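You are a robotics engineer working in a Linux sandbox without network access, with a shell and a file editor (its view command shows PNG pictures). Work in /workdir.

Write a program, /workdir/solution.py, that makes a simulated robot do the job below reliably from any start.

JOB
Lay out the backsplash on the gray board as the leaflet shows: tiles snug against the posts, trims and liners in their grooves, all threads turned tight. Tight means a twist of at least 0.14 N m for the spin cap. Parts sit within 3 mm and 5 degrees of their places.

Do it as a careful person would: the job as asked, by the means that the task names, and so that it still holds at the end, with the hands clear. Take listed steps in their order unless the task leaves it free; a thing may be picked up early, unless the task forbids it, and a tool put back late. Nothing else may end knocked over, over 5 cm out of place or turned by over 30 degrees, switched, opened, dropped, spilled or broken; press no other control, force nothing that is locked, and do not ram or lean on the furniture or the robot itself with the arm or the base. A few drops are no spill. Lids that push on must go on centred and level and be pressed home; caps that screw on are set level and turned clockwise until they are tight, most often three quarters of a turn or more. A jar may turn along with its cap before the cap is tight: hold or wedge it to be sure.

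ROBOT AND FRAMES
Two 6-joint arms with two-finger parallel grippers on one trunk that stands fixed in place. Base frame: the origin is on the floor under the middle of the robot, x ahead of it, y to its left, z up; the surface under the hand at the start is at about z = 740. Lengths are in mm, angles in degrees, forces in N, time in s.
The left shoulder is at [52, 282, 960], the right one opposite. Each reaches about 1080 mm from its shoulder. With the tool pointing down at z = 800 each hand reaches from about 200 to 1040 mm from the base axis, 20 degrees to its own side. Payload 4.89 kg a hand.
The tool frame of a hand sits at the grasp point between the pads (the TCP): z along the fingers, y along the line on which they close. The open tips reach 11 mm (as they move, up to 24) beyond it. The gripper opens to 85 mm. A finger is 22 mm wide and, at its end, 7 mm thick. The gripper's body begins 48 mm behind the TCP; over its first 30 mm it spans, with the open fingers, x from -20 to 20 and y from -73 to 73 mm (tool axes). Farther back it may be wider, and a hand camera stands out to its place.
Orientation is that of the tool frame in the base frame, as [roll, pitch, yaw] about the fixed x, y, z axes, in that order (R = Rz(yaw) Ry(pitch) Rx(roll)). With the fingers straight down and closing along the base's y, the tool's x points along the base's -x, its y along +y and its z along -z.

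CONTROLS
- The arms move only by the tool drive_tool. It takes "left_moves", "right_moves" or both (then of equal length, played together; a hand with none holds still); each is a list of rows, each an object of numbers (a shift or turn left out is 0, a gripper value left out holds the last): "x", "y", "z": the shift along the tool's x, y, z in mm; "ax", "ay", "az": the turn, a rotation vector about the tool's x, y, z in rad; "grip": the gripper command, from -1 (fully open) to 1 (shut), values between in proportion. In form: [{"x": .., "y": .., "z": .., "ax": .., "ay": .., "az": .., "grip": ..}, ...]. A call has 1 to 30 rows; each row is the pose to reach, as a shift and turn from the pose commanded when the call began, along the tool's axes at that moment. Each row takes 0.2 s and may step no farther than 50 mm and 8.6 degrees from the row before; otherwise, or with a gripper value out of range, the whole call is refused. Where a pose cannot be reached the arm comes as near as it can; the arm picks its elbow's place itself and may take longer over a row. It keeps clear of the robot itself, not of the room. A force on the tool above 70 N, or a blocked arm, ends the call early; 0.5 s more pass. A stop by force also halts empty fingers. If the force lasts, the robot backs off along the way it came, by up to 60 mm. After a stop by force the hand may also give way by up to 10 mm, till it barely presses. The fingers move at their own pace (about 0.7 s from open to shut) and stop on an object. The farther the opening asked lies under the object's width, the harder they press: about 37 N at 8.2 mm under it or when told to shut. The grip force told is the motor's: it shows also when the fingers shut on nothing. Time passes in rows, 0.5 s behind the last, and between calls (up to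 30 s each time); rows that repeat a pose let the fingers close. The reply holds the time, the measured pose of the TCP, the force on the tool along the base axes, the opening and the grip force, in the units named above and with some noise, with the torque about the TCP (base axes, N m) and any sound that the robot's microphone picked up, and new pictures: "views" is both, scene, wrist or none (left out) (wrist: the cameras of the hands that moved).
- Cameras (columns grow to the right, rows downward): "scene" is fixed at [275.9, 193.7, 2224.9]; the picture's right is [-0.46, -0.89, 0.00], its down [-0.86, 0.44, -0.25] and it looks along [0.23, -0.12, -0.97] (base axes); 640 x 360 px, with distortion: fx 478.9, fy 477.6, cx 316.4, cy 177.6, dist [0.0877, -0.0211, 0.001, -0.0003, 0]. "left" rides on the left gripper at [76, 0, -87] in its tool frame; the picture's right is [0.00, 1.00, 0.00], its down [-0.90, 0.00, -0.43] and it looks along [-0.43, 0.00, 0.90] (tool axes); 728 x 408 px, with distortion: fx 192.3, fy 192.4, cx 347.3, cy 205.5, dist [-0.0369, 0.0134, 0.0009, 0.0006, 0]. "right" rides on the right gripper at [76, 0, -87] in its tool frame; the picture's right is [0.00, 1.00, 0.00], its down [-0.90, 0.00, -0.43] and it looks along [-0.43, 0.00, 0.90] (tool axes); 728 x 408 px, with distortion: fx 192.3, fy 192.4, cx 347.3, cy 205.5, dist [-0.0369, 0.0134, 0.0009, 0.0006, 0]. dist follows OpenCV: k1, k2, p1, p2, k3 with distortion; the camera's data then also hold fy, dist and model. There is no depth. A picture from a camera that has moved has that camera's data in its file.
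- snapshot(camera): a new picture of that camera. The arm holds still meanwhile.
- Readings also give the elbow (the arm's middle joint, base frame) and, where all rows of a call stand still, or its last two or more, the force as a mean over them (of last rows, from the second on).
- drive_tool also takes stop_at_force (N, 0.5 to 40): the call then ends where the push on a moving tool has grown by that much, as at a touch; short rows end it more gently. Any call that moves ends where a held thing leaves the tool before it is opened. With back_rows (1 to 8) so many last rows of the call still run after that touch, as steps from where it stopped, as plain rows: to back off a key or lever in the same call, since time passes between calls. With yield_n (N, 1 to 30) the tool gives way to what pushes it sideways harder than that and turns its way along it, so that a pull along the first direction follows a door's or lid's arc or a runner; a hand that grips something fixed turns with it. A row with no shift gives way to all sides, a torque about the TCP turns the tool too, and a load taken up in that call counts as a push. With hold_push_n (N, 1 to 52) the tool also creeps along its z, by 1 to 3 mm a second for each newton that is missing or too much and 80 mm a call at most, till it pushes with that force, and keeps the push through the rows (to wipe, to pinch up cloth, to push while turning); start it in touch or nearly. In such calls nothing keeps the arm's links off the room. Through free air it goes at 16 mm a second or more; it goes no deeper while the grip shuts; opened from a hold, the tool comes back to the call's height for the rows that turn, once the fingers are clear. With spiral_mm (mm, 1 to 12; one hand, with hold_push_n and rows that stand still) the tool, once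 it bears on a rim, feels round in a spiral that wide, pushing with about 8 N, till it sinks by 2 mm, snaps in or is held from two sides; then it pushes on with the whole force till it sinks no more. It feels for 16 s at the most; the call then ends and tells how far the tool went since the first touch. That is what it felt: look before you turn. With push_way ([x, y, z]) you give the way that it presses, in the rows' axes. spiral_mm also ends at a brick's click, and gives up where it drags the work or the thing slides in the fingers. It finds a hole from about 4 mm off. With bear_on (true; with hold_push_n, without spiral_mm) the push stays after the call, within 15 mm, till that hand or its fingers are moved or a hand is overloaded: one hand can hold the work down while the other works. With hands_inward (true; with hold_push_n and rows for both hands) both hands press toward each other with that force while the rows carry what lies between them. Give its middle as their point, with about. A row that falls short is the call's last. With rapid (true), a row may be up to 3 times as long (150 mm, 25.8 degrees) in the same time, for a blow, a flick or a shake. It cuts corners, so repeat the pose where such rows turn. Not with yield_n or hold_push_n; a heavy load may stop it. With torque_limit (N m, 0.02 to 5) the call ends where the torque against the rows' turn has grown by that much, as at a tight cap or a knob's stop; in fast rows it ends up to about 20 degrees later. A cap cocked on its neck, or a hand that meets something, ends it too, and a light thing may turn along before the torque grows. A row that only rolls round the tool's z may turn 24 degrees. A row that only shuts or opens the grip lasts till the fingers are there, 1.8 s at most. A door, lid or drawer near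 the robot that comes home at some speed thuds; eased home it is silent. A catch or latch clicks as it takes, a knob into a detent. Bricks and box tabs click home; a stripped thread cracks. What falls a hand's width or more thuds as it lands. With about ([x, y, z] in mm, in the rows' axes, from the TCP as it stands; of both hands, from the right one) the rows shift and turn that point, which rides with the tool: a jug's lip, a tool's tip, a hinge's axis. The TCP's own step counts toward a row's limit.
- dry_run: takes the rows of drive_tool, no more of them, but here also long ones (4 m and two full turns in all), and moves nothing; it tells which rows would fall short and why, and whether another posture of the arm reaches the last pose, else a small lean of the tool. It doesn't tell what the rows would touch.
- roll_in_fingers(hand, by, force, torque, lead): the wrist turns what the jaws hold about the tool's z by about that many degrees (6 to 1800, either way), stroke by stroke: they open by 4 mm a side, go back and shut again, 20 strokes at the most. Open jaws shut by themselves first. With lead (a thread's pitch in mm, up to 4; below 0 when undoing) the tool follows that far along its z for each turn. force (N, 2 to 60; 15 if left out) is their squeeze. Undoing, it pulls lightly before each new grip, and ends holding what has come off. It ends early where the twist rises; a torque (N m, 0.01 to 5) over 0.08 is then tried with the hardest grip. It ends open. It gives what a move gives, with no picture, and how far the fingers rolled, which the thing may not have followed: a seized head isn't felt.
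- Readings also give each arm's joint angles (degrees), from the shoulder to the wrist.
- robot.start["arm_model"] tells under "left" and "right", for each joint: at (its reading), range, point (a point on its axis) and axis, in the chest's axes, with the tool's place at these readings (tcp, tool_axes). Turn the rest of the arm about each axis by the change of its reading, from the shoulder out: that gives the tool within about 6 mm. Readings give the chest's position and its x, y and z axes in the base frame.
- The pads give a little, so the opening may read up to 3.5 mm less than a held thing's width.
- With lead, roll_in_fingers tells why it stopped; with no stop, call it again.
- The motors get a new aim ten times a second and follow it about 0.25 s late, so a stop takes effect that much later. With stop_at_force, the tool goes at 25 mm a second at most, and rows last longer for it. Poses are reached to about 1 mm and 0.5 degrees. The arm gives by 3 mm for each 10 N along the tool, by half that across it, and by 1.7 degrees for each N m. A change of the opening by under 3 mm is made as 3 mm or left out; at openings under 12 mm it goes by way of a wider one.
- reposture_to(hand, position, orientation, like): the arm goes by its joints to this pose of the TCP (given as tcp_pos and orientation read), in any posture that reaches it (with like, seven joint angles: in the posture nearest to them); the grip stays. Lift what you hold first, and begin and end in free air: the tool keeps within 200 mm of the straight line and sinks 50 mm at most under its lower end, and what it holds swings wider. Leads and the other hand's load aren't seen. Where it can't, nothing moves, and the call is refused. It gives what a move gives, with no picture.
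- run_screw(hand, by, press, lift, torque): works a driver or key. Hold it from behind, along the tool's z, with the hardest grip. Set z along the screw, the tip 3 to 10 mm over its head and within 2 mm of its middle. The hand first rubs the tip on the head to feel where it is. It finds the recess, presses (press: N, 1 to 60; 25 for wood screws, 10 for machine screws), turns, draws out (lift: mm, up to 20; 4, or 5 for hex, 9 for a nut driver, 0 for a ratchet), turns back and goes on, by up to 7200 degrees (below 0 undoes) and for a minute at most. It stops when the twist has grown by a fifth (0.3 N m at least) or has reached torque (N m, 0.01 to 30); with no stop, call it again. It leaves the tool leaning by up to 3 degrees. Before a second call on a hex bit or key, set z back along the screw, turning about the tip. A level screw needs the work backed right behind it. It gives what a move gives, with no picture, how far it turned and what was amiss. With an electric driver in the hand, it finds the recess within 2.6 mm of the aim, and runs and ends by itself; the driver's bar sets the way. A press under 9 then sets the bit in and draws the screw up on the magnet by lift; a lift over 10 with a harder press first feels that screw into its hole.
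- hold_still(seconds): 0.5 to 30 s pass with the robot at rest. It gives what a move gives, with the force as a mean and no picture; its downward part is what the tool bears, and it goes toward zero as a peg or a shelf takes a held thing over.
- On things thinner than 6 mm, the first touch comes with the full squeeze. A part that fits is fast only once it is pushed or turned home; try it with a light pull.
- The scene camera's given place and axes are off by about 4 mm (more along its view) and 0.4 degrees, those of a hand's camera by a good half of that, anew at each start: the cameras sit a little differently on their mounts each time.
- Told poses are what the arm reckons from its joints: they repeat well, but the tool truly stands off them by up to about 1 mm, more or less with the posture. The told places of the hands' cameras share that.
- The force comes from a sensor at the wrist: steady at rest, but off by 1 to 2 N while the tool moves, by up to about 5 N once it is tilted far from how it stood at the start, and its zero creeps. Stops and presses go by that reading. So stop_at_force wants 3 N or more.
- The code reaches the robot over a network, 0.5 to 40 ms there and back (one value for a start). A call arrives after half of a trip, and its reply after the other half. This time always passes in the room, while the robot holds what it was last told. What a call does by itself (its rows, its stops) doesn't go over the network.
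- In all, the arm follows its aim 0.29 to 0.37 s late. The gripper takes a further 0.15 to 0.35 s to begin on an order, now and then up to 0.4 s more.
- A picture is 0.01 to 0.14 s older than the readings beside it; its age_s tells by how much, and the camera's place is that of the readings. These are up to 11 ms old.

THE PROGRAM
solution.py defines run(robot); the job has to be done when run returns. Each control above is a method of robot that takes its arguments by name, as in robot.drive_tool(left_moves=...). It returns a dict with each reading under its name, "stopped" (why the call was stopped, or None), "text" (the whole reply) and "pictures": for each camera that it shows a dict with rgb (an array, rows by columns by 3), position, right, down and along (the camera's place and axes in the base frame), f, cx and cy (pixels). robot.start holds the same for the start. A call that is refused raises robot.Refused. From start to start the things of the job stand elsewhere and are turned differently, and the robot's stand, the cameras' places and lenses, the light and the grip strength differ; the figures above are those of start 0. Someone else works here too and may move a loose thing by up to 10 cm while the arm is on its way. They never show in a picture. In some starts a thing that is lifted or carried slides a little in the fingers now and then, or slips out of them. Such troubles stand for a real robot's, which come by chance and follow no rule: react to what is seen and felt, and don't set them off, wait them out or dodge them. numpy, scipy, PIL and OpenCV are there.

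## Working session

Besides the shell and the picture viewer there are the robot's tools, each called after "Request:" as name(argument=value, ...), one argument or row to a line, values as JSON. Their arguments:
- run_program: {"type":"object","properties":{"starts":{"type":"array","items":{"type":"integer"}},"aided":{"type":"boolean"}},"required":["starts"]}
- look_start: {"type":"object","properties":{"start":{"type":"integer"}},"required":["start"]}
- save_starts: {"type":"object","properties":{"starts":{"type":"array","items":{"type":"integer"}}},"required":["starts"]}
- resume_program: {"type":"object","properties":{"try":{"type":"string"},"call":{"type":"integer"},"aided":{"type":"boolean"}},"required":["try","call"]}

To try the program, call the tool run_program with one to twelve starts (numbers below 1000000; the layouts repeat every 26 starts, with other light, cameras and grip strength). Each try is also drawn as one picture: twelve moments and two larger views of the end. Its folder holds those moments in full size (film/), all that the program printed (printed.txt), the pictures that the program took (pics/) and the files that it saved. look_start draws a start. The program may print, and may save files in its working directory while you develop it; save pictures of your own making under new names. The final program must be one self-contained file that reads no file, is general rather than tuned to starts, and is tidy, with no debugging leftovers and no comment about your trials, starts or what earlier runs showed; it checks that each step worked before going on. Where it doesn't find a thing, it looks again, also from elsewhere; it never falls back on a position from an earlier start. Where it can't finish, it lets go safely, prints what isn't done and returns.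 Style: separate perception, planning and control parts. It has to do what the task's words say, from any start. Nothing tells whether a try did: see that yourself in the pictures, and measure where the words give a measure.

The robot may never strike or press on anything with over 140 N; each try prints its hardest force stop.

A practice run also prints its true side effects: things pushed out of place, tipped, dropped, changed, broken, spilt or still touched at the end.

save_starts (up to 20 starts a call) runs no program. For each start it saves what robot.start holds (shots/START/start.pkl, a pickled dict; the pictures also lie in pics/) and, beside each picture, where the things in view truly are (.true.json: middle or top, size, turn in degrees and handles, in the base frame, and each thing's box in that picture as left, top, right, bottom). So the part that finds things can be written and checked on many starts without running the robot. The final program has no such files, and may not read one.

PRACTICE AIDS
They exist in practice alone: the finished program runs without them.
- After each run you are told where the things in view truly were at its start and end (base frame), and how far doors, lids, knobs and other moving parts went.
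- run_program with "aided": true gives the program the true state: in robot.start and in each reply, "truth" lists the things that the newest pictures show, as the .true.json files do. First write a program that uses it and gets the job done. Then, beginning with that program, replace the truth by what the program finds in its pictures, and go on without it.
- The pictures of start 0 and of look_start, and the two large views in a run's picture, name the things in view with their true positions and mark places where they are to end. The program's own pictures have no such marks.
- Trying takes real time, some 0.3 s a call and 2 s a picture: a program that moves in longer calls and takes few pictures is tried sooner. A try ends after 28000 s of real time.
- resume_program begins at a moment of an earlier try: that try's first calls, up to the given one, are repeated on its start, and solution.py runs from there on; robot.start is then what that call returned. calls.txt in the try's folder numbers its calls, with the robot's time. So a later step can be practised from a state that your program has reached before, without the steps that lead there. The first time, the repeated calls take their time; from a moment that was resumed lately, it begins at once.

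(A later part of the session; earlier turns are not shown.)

```bash
cd /workdir && cat src/c_plan.py
```

```text
# ======================================================================================
# Planning: the places to fill, reach, clearance, grasps and routes
# ======================================================================================

HANDS = {'left': 1, 'right': -1}    # the sign of y on each hand's side
DOWN = pose(rotation=np.diag([-1.0, 1.0, -1.0]))
EASY_SPAN, FULL_SPAN = 803.0, 813.0    # shoulder to wrist: for fine work, and at the most
SET_OUT = 11.0    # a tile is set down so far from its place, clear of the posts' fins
SURVEYS = (    # rounds of views for the left hand, mirrored for the right: place, yaw and lean
    [((540, 330, 990), 0, 0), ((740, 330, 990), 0, 0), ((880, 330, 990), 0, 15)],
    [((420, 480, 930), 20, 0), ((680, 540, 930), 20, 0), ((900, 450, 940), 0, 25), ((800, 150, 970), 0, 15),
     ((620, 150, 950), -30, 0), ((400, 150, 930), -30, 0)])


class Slot:
    """A place on the board that is to be filled."""

    def __init__(self, name, kind, board, position, yaw):
        self.name, self.kind = name, kind
        self.pose = board @ pose(position, yaw)
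        self.outward = np.sign(position[0]) * board[:3, 0]
        self.part = None
        self.done = False

    def assign(self, part):
        """Notes which part has been put here; None makes that part a loose one again."""
        if self.part:
            self.part.slot = None
        self.part, self.done = part, False
        if part:
            part.slot = self

    def landing(self):
        """Where the hand lets go of the part."""
        return shifted(self.pose, SET_OUT * self.outward) if self.kind in TILES.values() else self.pose

    def error(self, frame):
        """Shift and turn from this place to a part's pose, in the place's axes."""
        turns = np.arange(0, 360, self.kind.period)
        return min((step_between(self.pose, frame @ pose(yaw=yaw)) for yaw in turns),
                   key=lambda step: np.linalg.norm(step[3:]))

    def holds(self, frame):
        """Whether a part at this pose sits well in the place."""
        error = self.error(frame)
        turned = np.linalg.norm(error[3:5] if self.kind is CAP else error[3:])
        return np.linalg.norm(error[:3]) < 2.4 and turned < 4


def plan_slots(board, pattern):
    """The places in the leaflet's order."""
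    sides, low = ('left', 'middle', 'right'), -RECESS_DEPTH
    rows = [(f'{side} post', POST, (0, y, low), 0) for side, y in zip(sides, POCKETS_Y)]
    rows += [(f'{"back" if x > 0 else "front"} tile {index % 4 + 1} ({colour})', TILES[colour], (x, y, 0), 90)
             for index, (colour, (x, y)) in enumerate(zip(pattern, TILE_PLACES))]
    rows += [(f'{side} spin cap', CAP, (0, y, TILES['white'].height), 0) for side, y in zip(sides, POCKETS_Y)]
    rows += [(f'{side} short trim', SHORT_TRIM, (0, 212.5 * sign, low), 0) for side, sign in HANDS.items()]
    rows += [('long trim', LONG_TRIM, (-59.5, 0, low), 90)]
    rows += [(f'{side} liner', LINER, (61.5, 102.5 * sign, low), 90) for side, sign in HANDS.items()]
    return [Slot(name, kind, board, position, yaw) for name, kind, position, yaw in rows]


def posture(hand, tool):
    """The distance from shoulder to wrist and the last joint's angle that a tool pose needs."""
    wrist = tool[:3, 3] - 242 * tool[:3, 2] - [60, 420 * HANDS[hand], 960]
    heading = np.arctan2(wrist[1], wrist[0]) + HANDS[hand] * np.arcsin(134 / max(np.hypot(*wrist[:2]), 135))
    ahead, aside = np.array([np.cos(heading), np.sin(heading), 0]), np.array([-np.sin(heading), np.cos(heading), 0])
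    link = unit(np.cross(tool[:3, 2], aside))
    wrist = wrist - 100 * link
    roll = np.degrees(np.arctan2(tool[:3, 1] @ link, -tool[:3, 0] @ link))
    return np.hypot(wrist @ ahead, wrist[2]), roll


def reaches(hand, tool, span=EASY_SPAN):
    needed, roll = posture(hand, tool)
    return 170 < needed < span and abs(roll) < 165


def upright(position, yaw=0.0):
    """The tool pointing down; with a yaw of zero its camera is on the robot's side."""
    return pose(position, yaw) @ DOWN


def leaned(tool, hand, angle, pivot):
    """The tool tipped about the pivot, so that it points farther away from its shoulder."""
    away = unit((pivot - [60, 420 * HANDS[hand], 0]) * [1, 1, 0])
    rotation = Rotation.from_rotvec(angle * np.cross(away, UP), degrees=True).as_matrix()
    return pose(pivot, rotation=rotation) @ shifted(tool, -pivot)


def path(hand, start, goal, stride, swing=8.0):
    """Evenly spaced poses to the goal; the wrist turns the way that its joint allows."""
    roll = posture(hand, goal)[1] - posture(hand, start)[1]
    rest = step_between(start, goal @ pose(yaw=-roll))[3:]
    shift = goal[:3, 3] - start[:3, 3]
    turned = np.linalg.norm(rest + [0, 0, roll]) if abs(roll) < 30 else np.linalg.norm(rest) + abs(roll)
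    count = int(max(1, np.ceil(np.linalg.norm(shift) / stride), np.ceil(turned / swing)))
    return [shifted(nudged(start, np.r_[0, 0, 0, rest * share]) @ pose(yaw=roll * share), shift * share)
            for share in np.arange(1, count + 1) / count]


def clearance(moving, things):
    """The least distance between two lists of (solid, pose), as far as it is under 40 mm."""
    least = 40.0
    for solid, frame in moving:
        points = apply(frame, solid.points)
        for other, place in things:
            theirs = apply(place, other.points)
            near = ((points > theirs.min(0) - least) & (points < theirs.max(0) + least)).all(1)
            if near.any():
                least = min(least, other.distance(place, points[near]).min())
            near = ((theirs > points.min(0) - least) & (theirs < points.max(0) + least)).all(1)
            if near.any():
                least = min(least, solid.distance(frame, theirs[near]).min())
    return least


def hand_solids(tool, gap, load=None, held=None):
    solids = [(gripper(round(gap)), tool), (CAMERA, tool)]
    return solids + [(load.kind.solid, tool @ held)] if load else solids


def over_table(solids):
    return min(apply(frame, solid.corners)[:, 2].min() for solid, frame in solids) - TABLE_Z


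def plan_hover(tool, gap, things, load=None, held=None):
    """The tool raised until the hand and its load are clear of everything."""
    for rise in range(0, 150, 3):
        solids = hand_solids(shifted(tool, rise * UP), gap, load, held)
        if over_table(solids) > 12 and clearance(solids, things) > 11:
            break
    return shifted(tool, rise * UP)


def plan_route(hand, start, goal, gap, things, load=None, held=None):
    """Waypoints up, across and down: as low as the things allow, and round the leaflet if need be.

    A long way leads over the height of the loose parts, since any of them may have been moved.
    """
    floor = 10 if np.linalg.norm(goal[:2, 3] - start[:2, 3]) < 40 else 32

    def free(legs):
        for first, second in zip(legs, legs[1:]):
            for tool in [first] + path(hand, first, second, 20):
                solids = hand_solids(tool, gap, load, held)
                if not reaches(hand, tool, FULL_SPAN + 2) or over_table(solids) < floor or clearance(solids, things) < 9:
                    return False
        return True

    if free([start, goal]):
        return [goal]
    for rise in (0, 10, 22, 36, 55, 80, 120):
        first, last = (shifted(tool, UP * (rise + max(start[2, 3], goal[2, 3]) - tool[2, 3]))
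                       for tool in (start, goal))
        back = [shifted(tool, [min(0, 760 - tool[0, 3]), 0, 0]) for tool in (first, last)]
        for legs in ([first, last], [first, back[0], last], [first, back[1], last], [first, *back, last]):
            if free(legs):
                legs = [start] + legs + [goal]
                return [tool for before, tool in zip(legs, legs[1:]) if abs(tool - before).max() > 1e-3]
    return None


def plan_view(hand, point, yaw, height, things):
    """A pose that shows the point just in front of the open fingers, or None."""
    for turn_by, lean in itertools.product((0, 30, -30, 60, -60, 90, -90), range(0, 46, 5)):
        tool = leaned(upright(point + height * UP, yaw + turn_by), hand, lean, point)
        if reaches(hand, tool) and clearance(hand_solids(tool, 85), things) > 12:
            return tool
    return None


class Grasp:
    """How a hand takes a part: `held` is the part's pose in the tool frame once it is gripped."""

    def __init__(self, hand, kind, height, yaw, offset=0, pitch=0, roll=0, spare=22):
        self.hand, self.kind, self.gap = hand, kind, kind.grip_width + spare
        self.square = pitch == roll == 0
        dip = np.sin(np.radians([abs(pitch), abs(roll)]))
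        self.height = height + 11 * dip[0] + (spare / 2 + 7) * dip[1]
        tip = pose((0, 0, -tip_reach(kind.grip_width)))
        self.held = inverse(pose((offset, 0, self.height), yaw) @ pose(rotation=turn('y', pitch)) @ DOWN @ tip)
        self._rolled = pose((0, 0, kind.width / 2 * dip[1]), rotation=turn('x', roll))

    def tool(self, frame):
        """The tool's pose for gripping the part where it lies."""
        return frame @ self._rolled @ inverse(self.held)

    def hover(self, frame):
        """The tool's pose before it goes in, with the finger tips just over the part."""
        return self.tool(frame) @ pose((0, 0, min(self.height - self.kind.height, -10) - 18))

    def room(self, frame, things):
        """The open hand's clearance on its way in."""
        tool = self.tool(frame)
        if over_table(hand_solids(tool, self.kind.grip_width)) < 1.5:
            return -1.0
        return min(clearance(hand_solids(place, self.gap), things)
                   for place in (tool, tool @ pose((0, 0, -15)), self.hover(frame)))

    def serves(self, slot):
        """Whether the part can go straight to its place in this grasp."""
        return self.square and bool(landing_tools(self.hand, slot, self.held))


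def landing_tools(hand, slot, held):
    """The tool poses that would put a held part into its place, the easiest first."""
    tools = [slot.landing() @ pose(yaw=yaw) @ inverse(held) for yaw in range(0, 360, slot.kind.period)]
    return sorted((tool for tool in tools if reaches(hand, tool)), key=lambda tool: abs(posture(hand, tool)[1]))


def grasp_choices(kind, frame, slot):
    """Grasps that the arms can reach: first the square ones, then the leaning ones, the simplest first."""
    offsets = [0] if kind.small else [0, 10, -10, 20, -20] + ([40, -40] if kind is LINER else [])
    yaws = [yaw + skew for yaw in range(0, 360, kind.period) for skew in ((0, 25, -25) if kind.small else [0])]
    rolls = range(-24, 25, 6) if kind in BARS else [0]
    for leans in ([(0, 0)], [lean for lean in itertools.product(range(-48, 49, 8), rolls) if any(lean)]):
        ranked = []
        for hand, height, yaw, offset, lean in itertools.product(HANDS, kind.pinch_heights, yaws, offsets, leans):
            grasp = Grasp(hand, kind, height, yaw, offset, *lean)
            tool = grasp.tool(frame)
            if reaches(hand, tool):
                span, roll = posture(hand, tool)
                cost = (abs(lean[0]) + 2.5 * abs(lean[1]) + 0.2 * abs(offset) + 0.3 * height
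                        + 2 * (yaw % kind.period != 0) + abs(roll) / 60 + span / 100
                        - HANDS[hand] * frame[1, 3] / 40 + 100 * (not grasp.serves(slot)))
                ranked.append((cost, hand, (height, yaw, offset, *lean)))
        yield from sorted(ranked)[:150]


def plan_grasp(kind, frame, slot, things):
    """The simplest grasp with room around it; failing that, the one with the most room."""
    best, most = None, 0.5
    for _, hand, choice in grasp_choices(kind, frame, slot):
        for spare in (22, 14, 8):
            grasp = Grasp(hand, kind, *choice, spare)
            room = min(grasp.room(frame, things), spare / 2 - 1)
            if room > 3.5 or (room > 1.8 and choice[0] > 12 and spare > 8):
                return grasp
            if room > most:
                best, most = grasp, room
    return best


def plan_stopover(hand, part, held, slot, things):
    """A free spot on the table, near the held part, from which it can go straight to its place."""
    here, kind = part.pose[:2, 3], part.kind
    spots = [(np.hypot(x - here[0], y - here[1]) + 2 * abs(turn_by), x, y, turn_by)
             for x in range(420, 920, 20) for y in range(-480, 481, 30) for turn_by in (0, 15, -15, 40, -40)]
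    for _, x, y, turn_by in sorted(spots):
        frame = pose((x, y, TABLE_Z), yaw_of(part.pose) + turn_by)
        tool = frame @ inverse(held)
        if not reaches(hand, tool) or clearance([(kind.solid, frame)], things) < 24:
            continue
        onward = (Grasp(other, kind, kind.pinch_heights[0], yaw)
                  for other in HANDS for yaw in range(0, 360, kind.period))
        if clearance(hand_solids(tool, kind.grip_width + 16), things) > 8 and any(
                reaches(grasp.hand, grasp.tool(frame), EASY_SPAN - 15) and grasp.serves(slot)
                and grasp.room(frame, things) > 6 for grasp in onward):
            return frame
    return None


def plan_push(hand, slot, frame, board):
    """The next push that a tile needs to be snug, as the fingers' gap and the tool's first and last pose."""
    place = apply(inverse(board), slot.pose[:3, 3])
    outline = apply(inverse(board) @ frame, rectangle(100, 50) @ np.eye(2, 3))
    for axis, half, gap in ((0, 25, 50), (1, 50, 20)):
        side = np.sign(place[axis])
        proud = np.sort(side * outline[:, axis])[-2:] - abs(place[axis]) - half
        if proud.max() > 1.3 if axis == 0 else proud.mean() > 0.9 and abs(place[1]) > TILE_PITCH:
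            outward = side * board[:3, axis]
            end = slot.pose[:3, 3] + (half + 10.4) * outward + (3 + tip_reach(gap)) * UP
            last = min((upright(end, yaw_of(board) + 90 * axis + yaw) for yaw in (0, 180)),
                       key=lambda tool: abs(posture(hand, tool)[1]))
            return gap, shifted(last, (proud.max() + 5) * outward), last
    return None
```

```bash
cd /workdir && cat src/d_ctrl.py
```

```text
# ======================================================================================
# Control: the hands, and the steps of the job with their checks
# ======================================================================================

WIDE = 85.0
BAR_HOLD = 16.0    # finger tips over a bar's underside, so that they stay above the tiles
THREAD_PITCH = 2.0
TIGHT = 0.2        # N m; the job asks for 0.14


class Setback(Exception):
    """A step did not work out; after a new look it may be tried again."""


class Hand:
    """One arm with its gripper and its camera."""

    def __init__(self, robot, name):
        self.robot, self.name, self.readings = robot, name, dict(robot.start)
        self.anchor = np.eye(4)     # takes the poses that the arm tells into the scene
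        self.mount = np.zeros(6)    # from the camera's told frame to its true one
        self.aim = self.tool        # the pose commanded last
        self.load = self.held = None

    def reading(self, name):
        return np.array(self.readings[f'{self.name}_{name}'], float)

    @property
    def tool(self):
        return self.anchor @ pose(self.reading('tcp_pos'), rotation=turn('xyz', self.reading('orientation')))

    @property
    def gap(self):
        return float(self.reading('finger_gap'))

    def correct(self, change):
        """Takes into account that the hand stands otherwise in the scene than was thought."""
        self.anchor, self.aim = change @ self.anchor, change @ self.aim

    def send(self, steps, gap=None, **options):
        """One call, whose rows are steps from the aim. Tells whether a touch ended it."""
        rows = [dict(zip(('x', 'y', 'z', 'ax', 'ay', 'az'), np.r_[step[:3], np.radians(step[3:])].tolist()))
                for step in steps]
        if gap is not None:
            rows[0]['grip'] = 1 - 2 * min(gap, WIDE) / WIDE
        try:
            self.readings.update(self.robot.drive_tool(**{f'{self.name}_moves': rows}, **options))
        except self.robot.Refused as refusal:
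            raise Setback(f'the {self.name} arm refused a move: {refusal}') from None
        stop = self.readings['stopped']
        self.aim = self.tool if stop else nudged(self.aim, steps[-1])
        if 'hold_push_n' in options and not stop:
            self.aim = self.tool @ pose((0, 0, 0.3 * options['hold_push_n']))
        if self.load:
            part = self.load
            part.pose = self.tool @ self.held
            if self.gap < part.kind.grip_width - 5 or 'left the tool' in (stop or ''):
                self.load, part.lost = None, True
                raise Setback(f'the {part.kind.name} slipped out of the fingers')
        if stop and 'asked' not in stop:
            raise Setback(f'the {self.name} arm was {stop}')
        return bool(stop)

    def follow(self, tools, gap=None, **options):
        for first in range(0, len(tools), 20):
            if self.send([step_between(self.aim, tool) for tool in tools[first:first + 20]], gap, **options):
                return True
        return False

    def move(self, goal, gap=None):
        """A straight move through free air."""
        self.follow(path(self.name, self.aim, goal, 30 if self.load else 45) + [goal], gap)
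        lag = step_between(self.aim, self.tool)
        if np.linalg.norm(lag[:3]) > 1.5 or np.linalg.norm(lag[3:]) > 0.7:
            self.aim = self.tool

    def settle(self, goal, tolerance=0.3, lever=50.0):
        """Brings the measured pose onto the goal; a turn counts by what it does at the lever's end."""
        for _ in range(4):
            miss = step_between(self.tool, goal)
            if np.hypot(*miss[:2]) < tolerance and abs(miss[2]) < 1 and (
                    np.radians(abs(miss[3:])) * [40, 0.5 * lever, lever] < tolerance).all():
                break
            self.move(nudged(self.aim, miss))
        self.aim = nudged(goal, np.clip(step_between(goal, self.tool), -0.3, 0.3) * [0, 0, 1, 0, 0, 0])

    def feel(self, goal, stride=1.5, force=4.0):
        """A slow straight move that ends at a touch; tells whether there was one."""
        return self.follow(path(self.name, self.aim, goal, stride), stop_at_force=force)

    def grip(self, gap):
        self.send([np.zeros(6)], gap)

    def release(self, gap):
        self.load = None
        self.grip(gap)

    def twist(self, angle, pace, **options):
        """Turns about the tool's z, clockwise if positive; tells whether the torque ended it."""
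        count = int(np.ceil(abs(angle) / pace))
        return self.send([np.r_[np.zeros(5), angle * share] for share in np.arange(1, count + 1) / count], **options)

    def solids(self):
        return hand_solids(self.tool, self.gap, self.load, self.held)


class Job:
    """The whole task: looks at the table, then fills one place after the other."""

    def __init__(self, robot):
        self.robot = robot
        self.hands = {name: Hand(robot, name) for name in HANDS}
        self.scene = Scene()
        self.slots = []

    # ---------------------------------------------------------------- moving about

    def travel(self, hand, goal, gap=None):
        route = plan_route(hand.name, hand.aim, goal, max(hand.gap, gap or 0), self.scene.things(hand.load),
                           hand.load, hand.held)
        if route is None:
            raise Setback(f'no free way for the {hand.name} hand')
        for index, tool in enumerate(route):
            hand.move(tool, gap if index or len(route) == 1 else None)

    def rise(self, hand):
        """Straight up, until the hand and its load are clear."""
        hand.move(plan_hover(hand.aim, hand.gap, self.scene.things(hand.load), hand.load, hand.held))

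    def park(self, hand):
        place = upright((450, 600 * HANDS[hand.name], 1000))
        if np.linalg.norm(hand.aim[:3, 3] - place[:3, 3]) > 20:
            self.travel(hand, place, WIDE)

    def use(self, name):
        """Clears the other hand out of the way."""
        for hand in self.hands.values():
            if hand.name != name:
                self.park(hand)
        return self.hands[name]

    def nearest_hand(self, point):
        busy = min(self.hands.values(), key=lambda hand: abs(hand.aim[1, 3]))
        return busy.name if HANDS[busy.name] * point[1] > -230 else 'left' if point[1] > 0 else 'right'

    # ---------------------------------------------------------------- looking

    def look(self, hand):
        """A new picture. Where it shows enough of the board, the hand is brought into line with that."""
        data = self.robot.snapshot(camera=hand.name)['pictures'][hand.name]
        blinds = [(gripper(round(each.gap)), each.tool) for each in self.hands.values()]
        picture = Picture(data, hand.anchor, hand.mount, blinds)
        if self.slots:
            change = align(picture, self.scene)
            picture.move(change)
            hand.correct(change)
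        return picture

    def look_at(self, point, yaw=0.0, height=115.0, name=None):
        hand = self.use(name or self.nearest_hand(point))
        view = plan_view(hand.name, point, yaw, height, self.scene.things())
        if view is None:
            raise Setback(f'no view of {point[:2].round()}')
        self.travel(hand, view, WIDE)
        return self.look(hand)

    def survey(self, views):
        """Pictures of the whole table; each view is a place, a yaw and a lean for the left hand."""
        pictures = []
        for name, side in HANDS.items():
            hand = self.use(name) if self.slots else self.hands[name]
            for (x, y, z), yaw, lean in views:
                point = np.array([x, side * y, z], float)
                tool = upright(point, side * yaw) @ pose(rotation=turn('y', -lean))
                if reaches(name, tool) and clearance(hand_solids(tool, WIDE), self.scene.things()) > 12:
                    self.travel(hand, tool, WIDE)
                    pictures.append((hand, self.look(hand)))
        return pictures

    def calibrate_hand(self, hand):
        """Feels how high the board is for this hand, then finds how its camera is mounted."""
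        board = self.scene.board
        spot = upright(apply(board, (-86, 0, tip_reach(0))), yaw_of(board))
        self.travel(hand, shifted(spot, 70 * UP))
        hand.move(shifted(spot, 40 * UP), 0)
        hand.feel(shifted(spot, 6 * UP), 5)
        if hand.feel(shifted(spot, -6 * UP), 1, 3) and abs(hand.tool[2, 3] - spot[2, 3]) < 4:
            log('touch', hand.name, hand.tool[2, 3] - spot[2, 3], hand.reading('wrist_force'))  # DEV
            hand.correct(pose((spot[2, 3] - hand.tool[2, 3]) * UP))
        hand.move(shifted(spot, 50 * UP))
        pictures = []
        for x, y, yaw in ((0, 0, -90), (-30, 90, -20), (-30, -90, 20), (0, 0, 90)):
            self.travel(hand, upright(apply(board, (x, y, 100)), yaw_of(board) + yaw), WIDE)
            pictures.append(self.look(hand))
        mount, seen, support = calibrate(pictures, board)
        log('calibrated', hand.name, mount, seen[:3, 3], yaw_of(seen), tilt_of(seen), support)  # DEV
        if support < 0.4:
            raise Setback(f'the {hand.name} camera could not be calibrated')
        hand.mount = mount
        return pose(seen[:3, 3], yaw_of(seen))

    def read_leaflet(self):
        board = self.scene.board
        for ahead, aside, height in ((160, 0, 208), (140, -80, 190), (120, 70, 230), (60, 0, 250)):
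            hand = self.use(self.nearest_hand(board[:3, 3]))
            self.travel(hand, upright(apply(board, (ahead, aside, height))) @ pose(rotation=turn('y', -25)), WIDE)
            picture = self.look(hand)
            leaflet = find_leaflet([picture], board)
            pattern = leaflet is not None and read_pattern(picture, leaflet)
            if pattern:
                self.scene.leaflet = leaflet
                return pattern, picture
        raise Setback('the leaflet could not be read')

    def prepare(self):
        """Finds the board, the leaflet and the parts, and plans the places."""
        views = []
        for round_of_views in SURVEYS:
            views += self.survey(round_of_views)
            self.scene.board = find_board([picture for _, picture in views])
            if self.scene.board is not None:
                break
        else:
            raise Setback('the board was not found')
        for index, name in enumerate(HANDS):
            hand = self.use(name)
            seen = self.calibrate_hand(hand)
            if index == 0:
                self.scene.board = seen
            hand.correct(self.scene.board @ inverse(seen))
        for hand, picture in views:
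            picture.frame = hand.anchor @ nudged(picture.told, hand.mount)
        pattern, picture = self.read_leaflet()
        self.slots = plan_slots(self.scene.board, pattern)
        add_missing(self.scene, self.slots, [picture for _, picture in views] + [picture])
        log('pattern', pattern, len(self.scene.parts), 'parts')  # DEV

    def search(self, kind):
        """Looks for lost parts: first round the places where they were, then all over the table."""
        def found():
            return any(part.kind is kind and not part.slot for part in self.scene.parts)

        for part in [part for part in self.scene.parts if part.lost]:
            self.scene.parts.remove(part)
            point = np.r_[part.pose[:2, 3], TABLE_Z]
            pictures = [self.look_at(point, yaw, 170) for yaw in (-45, 45)]
            review(self.scene, pictures)
            add_missing(self.scene, self.slots, pictures, (point[:2], 200 + part.kind.length / 2))
        for views in SURVEYS:
            if found():
                return
            pictures = [picture for _, picture in self.survey(views)]
            review(self.scene, pictures)
            self.scene.parts = [part for part in self.scene.parts if not part.lost]
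            add_missing(self.scene, self.slots, pictures)
        if not found():
            raise Setback(f'no {kind.name} was found')

    # ---------------------------------------------------------------- taking a part

    def choose(self, slot):
        """The loose part that is easiest to bring to the place, and a grasp for it."""
        if any(part.lost for part in self.scene.parts) or not self.scene.loose(slot.kind):
            self.search(slot.kind)
        options = []
        for part in self.scene.loose(slot.kind):
            grasp = plan_grasp(part.kind, part.pose, slot, self.scene.things(part))
            if grasp:
                way = np.linalg.norm(part.pose[:3, 3] - slot.pose[:3, 3])
                options.append((way + 500 * (not grasp.serves(slot)), part, grasp))
        if not options:
            raise Setback(f'no {slot.kind.name} can be gripped')
        return min(options, key=lambda option: option[0])[1:]

    def approach(self, part, grasp, slot):
        """Brings the open hand over the part, looking from afar and from near by. Returns the grasp."""
        for _ in range(4):
            across = 90 * (part.kind is LONG_TRIM)
            yaw = yaw_of(grasp.tool(part.pose) @ DOWN)
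            far = self.look_at(part.pose[:3, 3], wrap(yaw + across, 180) if across else yaw,
                               150 if part.kind in BARS else 115, grasp.hand)
            hand = self.hands[grasp.hand]
            review(self.scene, [far], part)
            if part.lost:
                raise Setback(f'the {part.kind.name} is not where it was')
            grasp = plan_grasp(part.kind, part.pose, slot, self.scene.things(part))
            if grasp is None:
                raise Setback(f'the {part.kind.name} cannot be gripped')
            if grasp.hand == hand.name:
                self.travel(hand, shifted(grasp.hover(part.pose), 4 * UP), grasp.gap)
                if confirm(self.scene, part, far, self.look(hand)):
                    return grasp
        raise Setback(f'the {part.kind.name} does not stay in sight')

    def take(self, part, grasp, slot):
        """Grips the part and lifts it. Returns the hand, and whether the grasp is fit for the place."""
        grasp = self.approach(part, grasp, slot)
        hand, kind, tool = self.hands[grasp.hand], part.kind, grasp.tool(part.pose)
        log('take', kind.name, hand.name, part.pose[:3, 3], round(yaw_of(part.pose)), 'gap', grasp.gap, 'height', grasp.height, 'lean', round(180 - tilt_of(tool)), truth_of(part))  # DEV
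        hand.settle(grasp.hover(part.pose), 0.6)
        if hand.feel(tool, 5, 5) and step_between(hand.tool, tool)[2] > 2:
            hand.move(grasp.hover(part.pose))
            raise Setback(f'the fingers met something beside the {kind.name}')
        hand.grip(0)
        if kind in BARS and grasp.serves(slot):
            hand.grip(kind.grip_width + 7)
            hand.move(tool @ pose((0, 0, grasp.height - BAR_HOLD)))
            hand.grip(0)
        if not -4.5 < hand.gap - kind.grip_width < 2.5:
            hand.grip(grasp.gap)
            hand.move(grasp.hover(part.pose))
            raise Setback(f'the fingers missed the {kind.name}')
        hand.load, hand.held = part, shifted(grasp.held, step_between(hand.tool, tool)[:3] * [1, 0, 1])
        if not grasp.square:
            hand.move(shifted(hand.aim, 8 * UP))
        self.rise(hand)
        return hand, grasp.serves(slot)

    def set_aside(self, hand, slot):
        """Puts the load down on a free spot of the table."""
        part, things = hand.load, self.scene.things(hand.load)
        spot = plan_stopover(hand.name, part, hand.held, slot, things)
        if spot is None:
            raise Setback(f'no free spot for the {part.kind.name}')
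        tool = spot @ inverse(hand.held)
        self.travel(hand, plan_hover(tool, hand.gap, things, part, hand.held))
        hand.move(shifted(tool, 8 * UP))
        hand.feel(shifted(tool, -5 * UP))
        log('aside', spot[:2, 3], hand.tool[2, 3] - tool[2, 3])  # DEV
        hand.release(part.kind.grip_width + 16)
        part.pose = spot
        hand.move(hand.aim @ pose((0, 0, -30)))
        self.rise(hand)

    # ---------------------------------------------------------------- putting it in its place

    def line_up(self, hand, slot):
        """Carries the load over its place and looks how it sits in the fingers. Returns the tool's goal."""
        part, things = hand.load, self.scene.things(hand.load)
        tools = landing_tools(hand.name, slot, hand.held)
        if not tools:
            raise Setback(f'the {slot.name} is out of reach')
        self.travel(hand, plan_hover(tools[0], hand.gap, things, part, hand.held))
        picture = self.look(hand)
        before = hand.held  # DEV
        hand.held = fit_held([picture], part.kind, hand.tool, hand.held, things)
        part.pose = hand.tool @ hand.held
        log('held', step_between(before, hand.held), truth_of(part))  # DEV
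        tools = landing_tools(hand.name, slot, hand.held)
        goal = min(tools, key=lambda tool: np.linalg.norm(step_between(hand.tool, tool)[3:]), default=None)
        if goal is None or 180 - tilt_of(goal) > 12:
            raise Setback(f'the {part.kind.name} has turned in the fingers')
        return goal

    def lower(self, hand, goal, level, tolerance=0.3):
        """Down to just over the level of the first touch, then on by feel. Returns the height over the goal."""
        lever = max(50, hand.load.kind.length / 2)
        hand.settle(shifted(goal, (hand.tool[2, 3] - goal[2, 3]) * UP), 1.0)
        if not hand.feel(shifted(goal, (level + 3) * UP), 4):
            hand.settle(shifted(goal, (level + 3) * UP), tolerance, lever)
            hand.feel(shifted(goal, -2.5 * UP))
        log('lowered', step_between(goal, hand.tool), hand.reading('wrist_force'), hand.reading('wrist_torque'))  # DEV
        return hand.tool[2, 3] - goal[2, 3]

    def rub_in(self, hand, goal, radius):
        """Circles with a light push, so that the load drops into its recess. Returns the height left."""
        sway = np.degrees(min(0.6 * radius / (hand.load.kind.length / 2), 0.06))
        pressed = shifted(goal, (hand.tool[2, 3] - goal[2, 3] - 2) * UP)
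        angles = np.linspace(0, 2 * np.pi, 9)
        hand.follow([pressed] + [nudged(pressed, np.r_[radius * np.cos(angle), radius * np.sin(angle), 0, 0, 0,
                                                       sway * np.sin(2 * angle)]) for angle in angles] + [pressed])
        hand.move(shifted(hand.tool, 0.5 * UP))
        hand.feel(shifted(hand.aim, -5 * UP))
        log('rubbed', radius, step_between(goal, hand.tool), hand.reading('wrist_force'), hand.reading('wrist_torque'))  # DEV
        return hand.tool[2, 3] - goal[2, 3]

    def insert(self, hand, slot):
        """Seats a post or a bar in its recess."""
        for _ in range(3):
            goal = self.line_up(hand, slot)
            height = self.lower(hand, goal, RECESS_DEPTH)
            for radius in (1.0, 1.6, 2.4):
                if 1.0 < height < 7:
                    height = self.rub_in(hand, goal, radius)
            if height <= 1.0:
                hand.release(slot.kind.grip_width + (20 if slot.kind is POST else 9))
                return
            self.rise(hand)
        raise Setback(f'the {slot.name} does not go in')

    def lay(self, hand, slot):
        """Sets a tile down beside its place."""
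        part, goal = hand.load, self.line_up(hand, slot)
        if self.lower(hand, goal, 0, 0.4) > 2.5:
            self.rise(hand)
            raise Setback(f'something is in the way of the {slot.name}')
        hand.release(slot.kind.grip_width + 6)
        part.pose = pose((*part.pose[:2, 3], slot.pose[2, 3]), yaw_of(part.pose))

    def push_home(self, hand, slot):
        """Pushes a tile against the posts with the sides of the fingers, until it is seen to be snug."""
        part = slot.part
        for _ in range(3):
            push = plan_push(hand.name, slot, part.pose, self.scene.board)
            if push is None:
                return
            gap, first, last = push
            self.travel(hand, plan_hover(first, gap + 6, self.scene.things()), gap)
            if not hand.feel(first, 5, 5):
                hand.settle(first)
                hand.feel(last)
                log('pushed', step_between(last, hand.tool), hand.reading('wrist_force'))  # DEV
                hand.move(shifted(hand.aim, 4 * unit(first[:3, 3] - last[:3, 3])))
                part.pose = slot.pose
            self.rise(hand)
            self.inspect(hand, slot)

    def start_thread(self, hand, slot):
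        """Sets a cap over its post's stem and turns it until it has dropped onto the thread."""
        stem_top = POST.height - RECESS_DEPTH - TILES['white'].height
        for _ in range(3):
            goal = self.line_up(hand, slot)
            height = self.lower(hand, goal, stem_top)
            for radius in (0.8, 1.4, 2.2):
                if height > stem_top - 5:
                    self.rub_in(hand, goal, radius)
                    hand.feel(shifted(hand.aim, (goal[2, 3] - hand.aim[2, 3]) * UP))
                    height = hand.tool[2, 3] - goal[2, 3]
            log('cap at', height)  # DEV
            if height < 10:
                return goal
            self.rise(hand)
        raise Setback(f'the {slot.name} does not go onto its post')

    def tighten(self, hand, slot, goal):
        """Turns a cap clockwise, half a turn at a time, until it bears the twist asked for."""
        hand.load, height = None, hand.tool[2, 3] - goal[2, 3]
        for _ in range(20):
            room = 130 - posture(hand.name, hand.tool)[1]
            if room < 25:
                yaw, height = yaw_of(hand.tool @ DOWN), max(height - THREAD_PITCH / 2, 0.5)
                hand.send([np.r_[0, 0, -2, 0, 0, 0]], 48)
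                hand.twist(-180, 23)
                hand.aim = hand.tool
                hand.settle(upright(goal[:3, 3] + height * UP, yaw + 180), 0.6)
                hand.grip(0)
            elif hand.twist(min(room, 200), 8, torque_limit=0.1, hold_push_n=4):
                if hand.twist(30, 1.5, torque_limit=0.22):
                    hand.twist(2, 2)
                    log('tight?', hand.reading('wrist_torque'), hand.tool[2, 3] - goal[2, 3], hand.gap)  # DEV
                    if hand.reading('wrist_torque')[2] > TIGHT:
                        break
            log('stroke', round(room), hand.tool[:3, 3] - goal[:3, 3], hand.reading('wrist_torque'), hand.gap)  # DEV
        else:
            hand.grip(48)
            raise Setback(f'the {slot.name} does not get tight')
        yaw = yaw_of(hand.tool @ hand.held)
        hand.twist(-2, 2)
        hand.grip(48)
        slot.part.pose = pose(slot.pose[:3, 3], yaw)

    def inspect(self, hand, slot):
        """Looks at a part that has just been put down."""
        part = slot.part
        hand.move(shifted(hand.aim, max(0, slot.pose[2, 3] + 70 - hand.aim[2, 3]) * UP), 70)
        fit = fit_placed([self.look(hand)], part, self.scene.things(part))
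        log('inspect', round(fit.score, 2), slot.error(fit.pose), truth_of(part))  # DEV
        if fit.score < SURE:
            part.lost = True
            raise Setback(f'the {slot.name} is not in its place')
        part.pose = fit.pose

    def fill(self, slot):
        """One attempt at a place: fetches a part, puts it there and checks it."""
        part, grasp = self.choose(slot)
        hand, ready = self.take(part, grasp, slot)
        if not ready:
            self.set_aside(hand, slot)
            return
        if slot.kind is CAP:
            goal = self.start_thread(hand, slot)
            slot.assign(part)
            self.tighten(hand, slot, goal)
        elif slot.kind in TILES.values():
            self.lay(hand, slot)
        else:
            self.insert(hand, slot)
        slot.assign(part)
        self.rise(hand)
        if slot.kind in TILES.values():
            self.push_home(hand, slot)
        else:
            self.inspect(hand, slot)
        if not slot.holds(part.pose):
            raise Setback(f'the {slot.name} does not sit right')
        slot.done = True

    # ---------------------------------------------------------------- the job as a whole

    def recover(self, slot):
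        """After a setback: empties the hands and lifts them clear."""
        if slot.part:
            slot.assign(None)
        for hand in self.hands.values():
            self.rise(hand)
            if hand.load:
                self.set_aside(hand, slot)

    def work(self):
        for slot in self.slots:
            for _ in range(6):
                log('==', slot.name)  # DEV
                try:
                    self.fill(slot)
                except Setback as setback:
                    print(f'{slot.name}: {setback}')
                    self.recover(slot)
                if slot.done:
                    break
            else:
                return

    def finish(self):
        for hand in self.hands.values():
            self.rise(hand)
            self.park(hand)
        missing = [slot.name for slot in self.slots if not slot.done]
        print('Not done: ' + (', '.join(missing) or 'all of it') if missing or not self.slots else 'Done.')


def run(robot):
    job = Job(robot)
    try:
        job.prepare()
        job.work()
    except Setback as setback:
        print(f'Giving up: {setback}')
    job.finish()
```

```bash
cd /workdir && cat dev/devtail.py dev/build.py dev/lib.py dev/rp.py dev/t4.py dev/t8.py dev/t10.py; ls runs; ls runs/016_start6 | head -20
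```

```text
# ---- DEV wrapper: logging, recording and replay
import pickle, time, os, glob, json, sys
np.set_printoptions(precision=2, suppress=True, linewidth=200)
_S = {'n': 0, 't': 0, 'truth': [], 'log': None}
_NAMES = {'leveling post': POST, 'teal glazed tile': TILES['teal'], 'white glazed tile': TILES['white'], 'yellow glazed tile': TILES['yellow'], 'brass edge trim': LONG_TRIM, 'pencil liner': LINER, 'short end trim': SHORT_TRIM, 'spin cap': CAP}
_print = print
def log(*a):
    a = [round(float(x), 2) if isinstance(x, (float, np.floating)) else x for x in a]
    _print(f"[{_S['n']} {_S['t']:.0f}]", *a, file=_S['log'], flush=True)
def print(*a):
    log('!!', *a)
    if _S['log']: _print(f"[{_S['n']}]", *a)
def truth_of(part):
    mid = apply(part.pose, [0, 0, part.kind.height / 2])
    c = [t for t in _S['truth'] if _NAMES.get(t['name']) is part.kind]
    if not c: return ''
    t = min(c, key=lambda t: np.linalg.norm(t['centre'] - mid))
    return f"T{np.round(t['centre'] - mid, 1)} y{wrap(t['yaw'] - yaw_of(part.pose), part.kind.period):.1f} t{t['tilt']}"
class Recorder:
    def __init__(s, robot, replay=None, upto=0):
        s.robot, s.calls, s.upto, s.replay = robot, [], upto, replay
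        s.Refused = robot.Refused if robot else RuntimeError
        if replay:
            s.old = []
            with open(replay + '/record.pkl', 'rb') as f:
                try:
                    while True: s.old.append(pickle.load(f))
                except EOFError: pass
        s.start = s.unpack(s.old[0][2]) if replay else robot.start
        s.out = open('record.pkl', 'wb') if robot else None
        s.keep('start', {}, s.start)
    def unpack(s, r):
        r = dict(r)
        r['pictures'] = {c: dict(p, rgb=cv2.imdecode(p['rgb'], 1)) for c, p in r.get('pictures', {}).items()}
        return r
    def keep(s, name, k, r):
        if s.out:
            q = dict(r); q['pictures'] = {c: dict(p, rgb=cv2.imencode('.png', p['rgb'])[1]) for c, p in r.get('pictures', {}).items()}
            pickle.dump((name, k, q), s.out); s.out.flush()
    def __getattr__(s, name):
        def call(**k):
            if s.replay and _S['n'] < s.upto:
                if _S['n'] + 1 >= len(s.old): raise SystemExit('end of record')
                old = s.old[_S['n'] + 1]
                if old[0] != name or {x for x in k if 'moves' in x} != {x for x in old[1] if 'moves' in x}: raise SystemExit(f"replay differs at {_S['n'] + 1}: {name} {list(k)} vs {old[0]} {list(old[1])}")
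                r = s.unpack(old[2])
            else:
                r = getattr(s.robot, name)(**k)
            _S['n'] += 1; _S['t'] = r.get('time_s', _S['t'])
            if r.get('truth') and r.get('pictures'): _S['truth'] = r['truth']
            s.keep(name, k, r)
            if r.get('stopped') and 'asked' not in r['stopped']: log('STOP', r['stopped'])
            for l in r.get('text', '').split('\n'):
                if 'sound' in l or 'short' in l: log('TEXT', l[:200])
            return r
        return call
_look = Job.look
def _dump_look(job, hand):
    p = _look(job, hand)
    state = dict(n=_S['n'], hand=hand.name, frame=p.frame, told=p.told, tool=hand.tool, gap=hand.gap, held=hand.held, caller=[sys._getframe(k).f_code.co_name for k in (1, 2)],
                 hands=[(round(h.gap), h.tool) for h in job.hands.values()], board=job.scene.board, leaflet=job.scene.leaflet,
                 parts=[(q.kind.name, q.pose, q.slot and q.slot.name, q.lost, q is hand.load) for q in job.scene.parts])
    with open('looks.pkl', 'ab') as f: pickle.dump(state, f)
    return p
Job.look = _dump_look
_run = run
REPLAY = None
def run(robot):
    _S['log'] = open('log.txt', 'w')
    _run(Recorder(robot, *(REPLAY or ())))
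# build.py final | dev [replay_dir upto]
import sys,glob
src=''.join(open(f).read() for f in sorted(glob.glob('/workdir/src/*.py')))
if sys.argv[1]=='final':
    src=''.join(l for l in src.splitlines(True) if not l.rstrip().endswith('# DEV'))
else:
    src+=open('/workdir/dev/devtail.py').read()
    if len(sys.argv)>2: src=src.replace('REPLAY = None',f"REPLAY = ('/workdir/{sys.argv[2]}', {sys.argv[3]})")
compile(src,'s','exec')
open('/workdir/solution.py','w').write(src)
import glob,pickle,sys,time,json
for f in sorted(glob.glob('/workdir/src/*.py'))+['/workdir/dev/devtail.py']: exec(compile(open(f).read(),f,'exec'))
print=_print
def toolof(r,h): return pose(r[h+'_tcp_pos'],rotation=turn('xyz',r[h+'_orientation']))
def tool_from_cam(d):
    cam=pose(d['position'],rotation=np.c_[d['right'],d['down'],d['along']])
    a=np.arctan2(0.43,0.903)
    m=pose([76,0,-87],rotation=np.c_[[0,1,0],[-np.cos(a),0,-np.sin(a)],[-np.sin(a),0,np.cos(a)]])
    return cam@inverse(m)
def picof(r,mount=np.zeros(6),h=None,gap=85):
    h=h or list(r['pictures'])[0]
    d=r['pictures'][h];t=tool_from_cam(d)
    p=Picture(d,np.eye(4),mount,[(gripper(gap),t)]);p.tool=t
    return p
def snap(d,n,**k):
    r=pickle.load(open(f'{d}/snap_{n}.pkl','rb')); return picof(r,**k),r
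def save(f,rgb): cv2.imwrite(f,np.ascontiguousarray(np.uint8(np.clip(rgb,0,255))[...,::-1]))
def tile_ims(ims,cols):
    h=max(i.shape[0] for i in ims);w=max(i.shape[1] for i in ims)
    ims=[cv2.copyMakeBorder(np.ascontiguousarray(i),0,h-i.shape[0],0,w-i.shape[1],0) for i in ims]
    while len(ims)%cols: ims.append(np.zeros_like(ims[0]))
    return np.vstack([np.hstack(ims[i:i+cols]) for i in range(0,len(ims),cols)])
KINDS={k.name:k for k in [POST,CAP,*TILES.values(),*BARS]}
def loadall(f):
    out=[]
    with open(f,'rb') as h:
        try:
            while True: out.append(pickle.load(h))
        except EOFError: pass
    return out
class Run:
    def __init__(s,d):
        s.d=d if '/' in d else glob.glob(f'/workdir/runs/{d}*')[0]; s.rec=loadall(s.d+'/record.pkl'); s.looks={l['n']:l for l in loadall(s.d+'/looks.pkl')}
    def get(s,n):
        l=s.looks[n]; r=s.rec[n][2]; d=r['pictures'][l['hand']]; d=dict(d,rgb=cv2.imdecode(d['rgb'],1))
        p=Picture(d,np.eye(4),np.zeros(6),[(gripper(g),t) for g,t in l['hands']]); p.frame,p.told=l['frame'],l['told']
        p.tool,p.held,p.truth,p.caller,p.n,p.gap=l['tool'],l['held'],r.get('truth',[]),l['caller'],n,l['gap']
        sc=Scene(); sc.board,sc.leaflet=l['board'],l['leaflet']; p.load=None
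        for k,f,sl,lost,held in l['parts']:
            q=Part(KINDS[k],f); q.slot,q.lost=sl,lost; sc.parts.append(q)
            if held: p.load=q
        _S['truth']=p.truth
        return p,sc
def overlay(p,kind,frame,things=(),reach=3,scale=4,pad=25,extra=None):
    e=outline_edges(p,kind.skin,kind.colour,frame,reach,things)
    px=p.project(apply(frame,kind.solid.corners)); lo=np.clip(px.min(0)-pad,0,p.size-30).astype(int); hi=np.clip(px.max(0)+pad,30,p.size).astype(int)
    src=p.rgb if extra is None else np.dstack([extra]*3)
    im=cv2.resize(np.uint8(np.clip(src[lo[1]:hi[1],lo[0]:hi[0]],0,255)),None,fx=scale,fy=scale,interpolation=cv2.INTER_CUBIC)
    T=lambda q:tuple(np.int32((q-lo+0.5)*scale).tolist())
    for m,f,st in zip(p.project(apply(frame,e.points)),e.pixels,e.strength):
        cv2.circle(im,T(m),1,(0,255,0),-1)
        if st>0: cv2.circle(im,T(f),1,(255,0,255),-1)
    return np.ascontiguousarray(im[::-1,::-1])
NAMES=_NAMES; S=_S
# rp.py RUN [current]: replays a run offline, writing looks.pkl
import sys,os,glob
d=glob.glob(f'/workdir/runs/{sys.argv[1]}*')[0]
src=open(d+'/solution.py' if len(sys.argv)<3 else '/workdir/solution.py').read()
src=src[:src.index('# ---- DEV wrapper')]+open('/workdir/dev/devtail.py').read()
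os.chdir(d if len(sys.argv)<3 else '/workdir/tmp')
if os.path.exists('looks.pkl'): os.remove('looks.pkl')
exec(src)
_S['log']=open('/workdir/tmp/replay.txt','w')
_run(Recorder(None,d,10**6))
from lib import *
NAMES={'leveling post':POST,'teal glazed tile':TILES['teal'],'white glazed tile':TILES['white'],'yellow glazed tile':TILES['yellow'],'brass edge trim':LONG_TRIM,'pencil liner':LINER,'short end trim':SHORT_TRIM,'spin cap':CAP}
for s in map(int,sys.argv[1:]):
    t0=time.time();ps=[];truth={}
    for n in ['sv%d'%k for k in range(6)]+['mid','leaf']:
        p,r=snap(f'runs/008_start{s}',n);ps.append(p)
        for t in r['truth']: truth[(t['name'],round(t['centre'][0]/20),round(t['centre'][1]/20))]=t
    board=find_board(ps[:6]);leaf=find_leaflet(ps,board)
    print(s,'board',board[:3,3],round(yaw_of(board),1),'leaf',leaf[:3,3],round(yaw_of(leaf),1),round(tilt_of(leaf),1))
    print(' ',''.join(c[0] for c in read_pattern(ps[-1],leaf)))
    known=[(BOARD,board),(LEAFLET,leaf)];out=[]
    for kind,n in((LONG_TRIM,1),(TILES['yellow'],2),(TILES['teal'],3),(TILES['white'],3),(SHORT_TRIM,2),(LINER,2),(CAP,3),(POST,3)):
        fits=find_parts(ps,kind,n+1,WORK_AREA,known);o=[]
        for f in fits:
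            c=[t for t in truth.values() if NAMES[t['name']] is kind]
            t=min(c,key=lambda t:np.hypot(*(t['centre'][:2]-f.pose[:2,3]))) if c else None
            d=np.hypot(*(t['centre'][:2]-f.pose[:2,3])) if t else 999
            o.append(f"{f.score:.2f}:"+(f"{d:.0f}/{wrap(t['yaw']-yaw_of(f.pose),kind.period):.0f}" if d<30 else f"({f.pose[0,3]:.0f},{f.pose[1,3]:.0f})"))
        known+=[(kind.solid,f.pose) for f in fits[:n]]
        out.append(kind.name[:6]+('!!' if len(fits)!=n else '')+' '+' '.join(o))
    print('  '+' | '.join(out),round(time.time()-t0))
from lib import *
def variant(v):
    for k in (LONG_TRIM,SHORT_TRIM):
        k.skin=k.solid if v==0 else Solid([box((-k.length/2,k.length/2),(-6,6),(23.5,24))],k.solid.spacing)
    w=[0,0.15,0.35,0.7][v]
    TINTS['brass']=lambda red,blue,light: np.exp(light)*(w-red-blue)/(0.5+w)*0.6
NM={'brass edge trim':LONG_TRIM,'short end trim':SHORT_TRIM}
R=Run('015');rng=np.random.default_rng(0)
for v in range(1,4):
    variant(v);rows=[];rng=np.random.default_rng(0)
    for n in R.looks:
        if n<44: continue
        p,sc=R.get(n)
        for t in p.truth:
            k=NM.get(t['name'])
            if not k or p.load and p.load.kind is k: continue
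            f=pose(np.array(t['centre'])-[0,0,12],t['yaw'])
            q=min((q for q in sc.parts if q.kind is k),key=lambda q:np.linalg.norm(q.pose[:3,3]-f[:3,3]));q.pose=f
            if not in_view(p,q,sc.things(q)): continue
            g=nudged(f,[rng.normal()*2,rng.normal(),0,0,0,0])
            r=fit_part([p],k,g,things=sc.things(q));e=step_between(f,r.pose)
            rows.append([k is LONG_TRIM,np.linalg.norm(p.eye-f[:3,3]),r.score,*e[[0,1,5]]])
    rows=np.array(rows)
    for L in (0,1):
      for near in (1,0):
        a=rows[(rows[:,0]==L)&((rows[:,1]<270)==near)]
        if len(a): print(v,'long' if L else 'short','near' if near else 'far',len(a),'score min/med',a[:,2].min().round(2),np.median(a[:,2]).round(2),'rms',np.sqrt((a[:,3:]**2).mean(0)),'max',abs(a[:,3:]).max(0))
from lib import *
# t10.py run:n ...: in-hand overlays (run like 016_start2)
ims=[];runs={}
for a in sys.argv[1:]:
    r,n=a.split(':');n=int(n)
    if r not in runs: runs={r:Run(r)}
    p,sc=runs[r].get(n)
    q=p.load;th=sc.things(q)
    f=fit_part([p],q.kind,p.tool@p.held,np.array([1,0.5,0.2,0.2,0.3,4 if q.kind.small else 0.3]),things=th);q.pose=f.pose
    print(a,q.kind.name,round(f.support,2),round(f.fill,2),step_between(p.tool@p.held,f.pose),truth_of(q))
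    im=overlay(p,q.kind,f.pose,th,scale=4 if q.kind.small else 3,pad=20)[-900:]
    w=im.shape[1];ims.append(im[:,max(0,w//2-130):w//2+130] if q.kind in BARS else im)
save('tmp/a.png',tile_ims(ims,6))
003_start0
004_start0
005_start0
006_start0
008_start11
008_start13
008_start14
008_start17
008_start19
008_start2
008_start24
008_start26
008_start30
008_start31
008_start34
008_start35
009_start0
010_start0
011_start0
012_start0
013_start0
014_start0
015_start1
016_start0
016_start2
016_start3
016_start4
016_start5
016_start6
calls.txt
film
film.png
log.txt
looks.pkl
pics
printed.txt
record.pkl
solution.py
```

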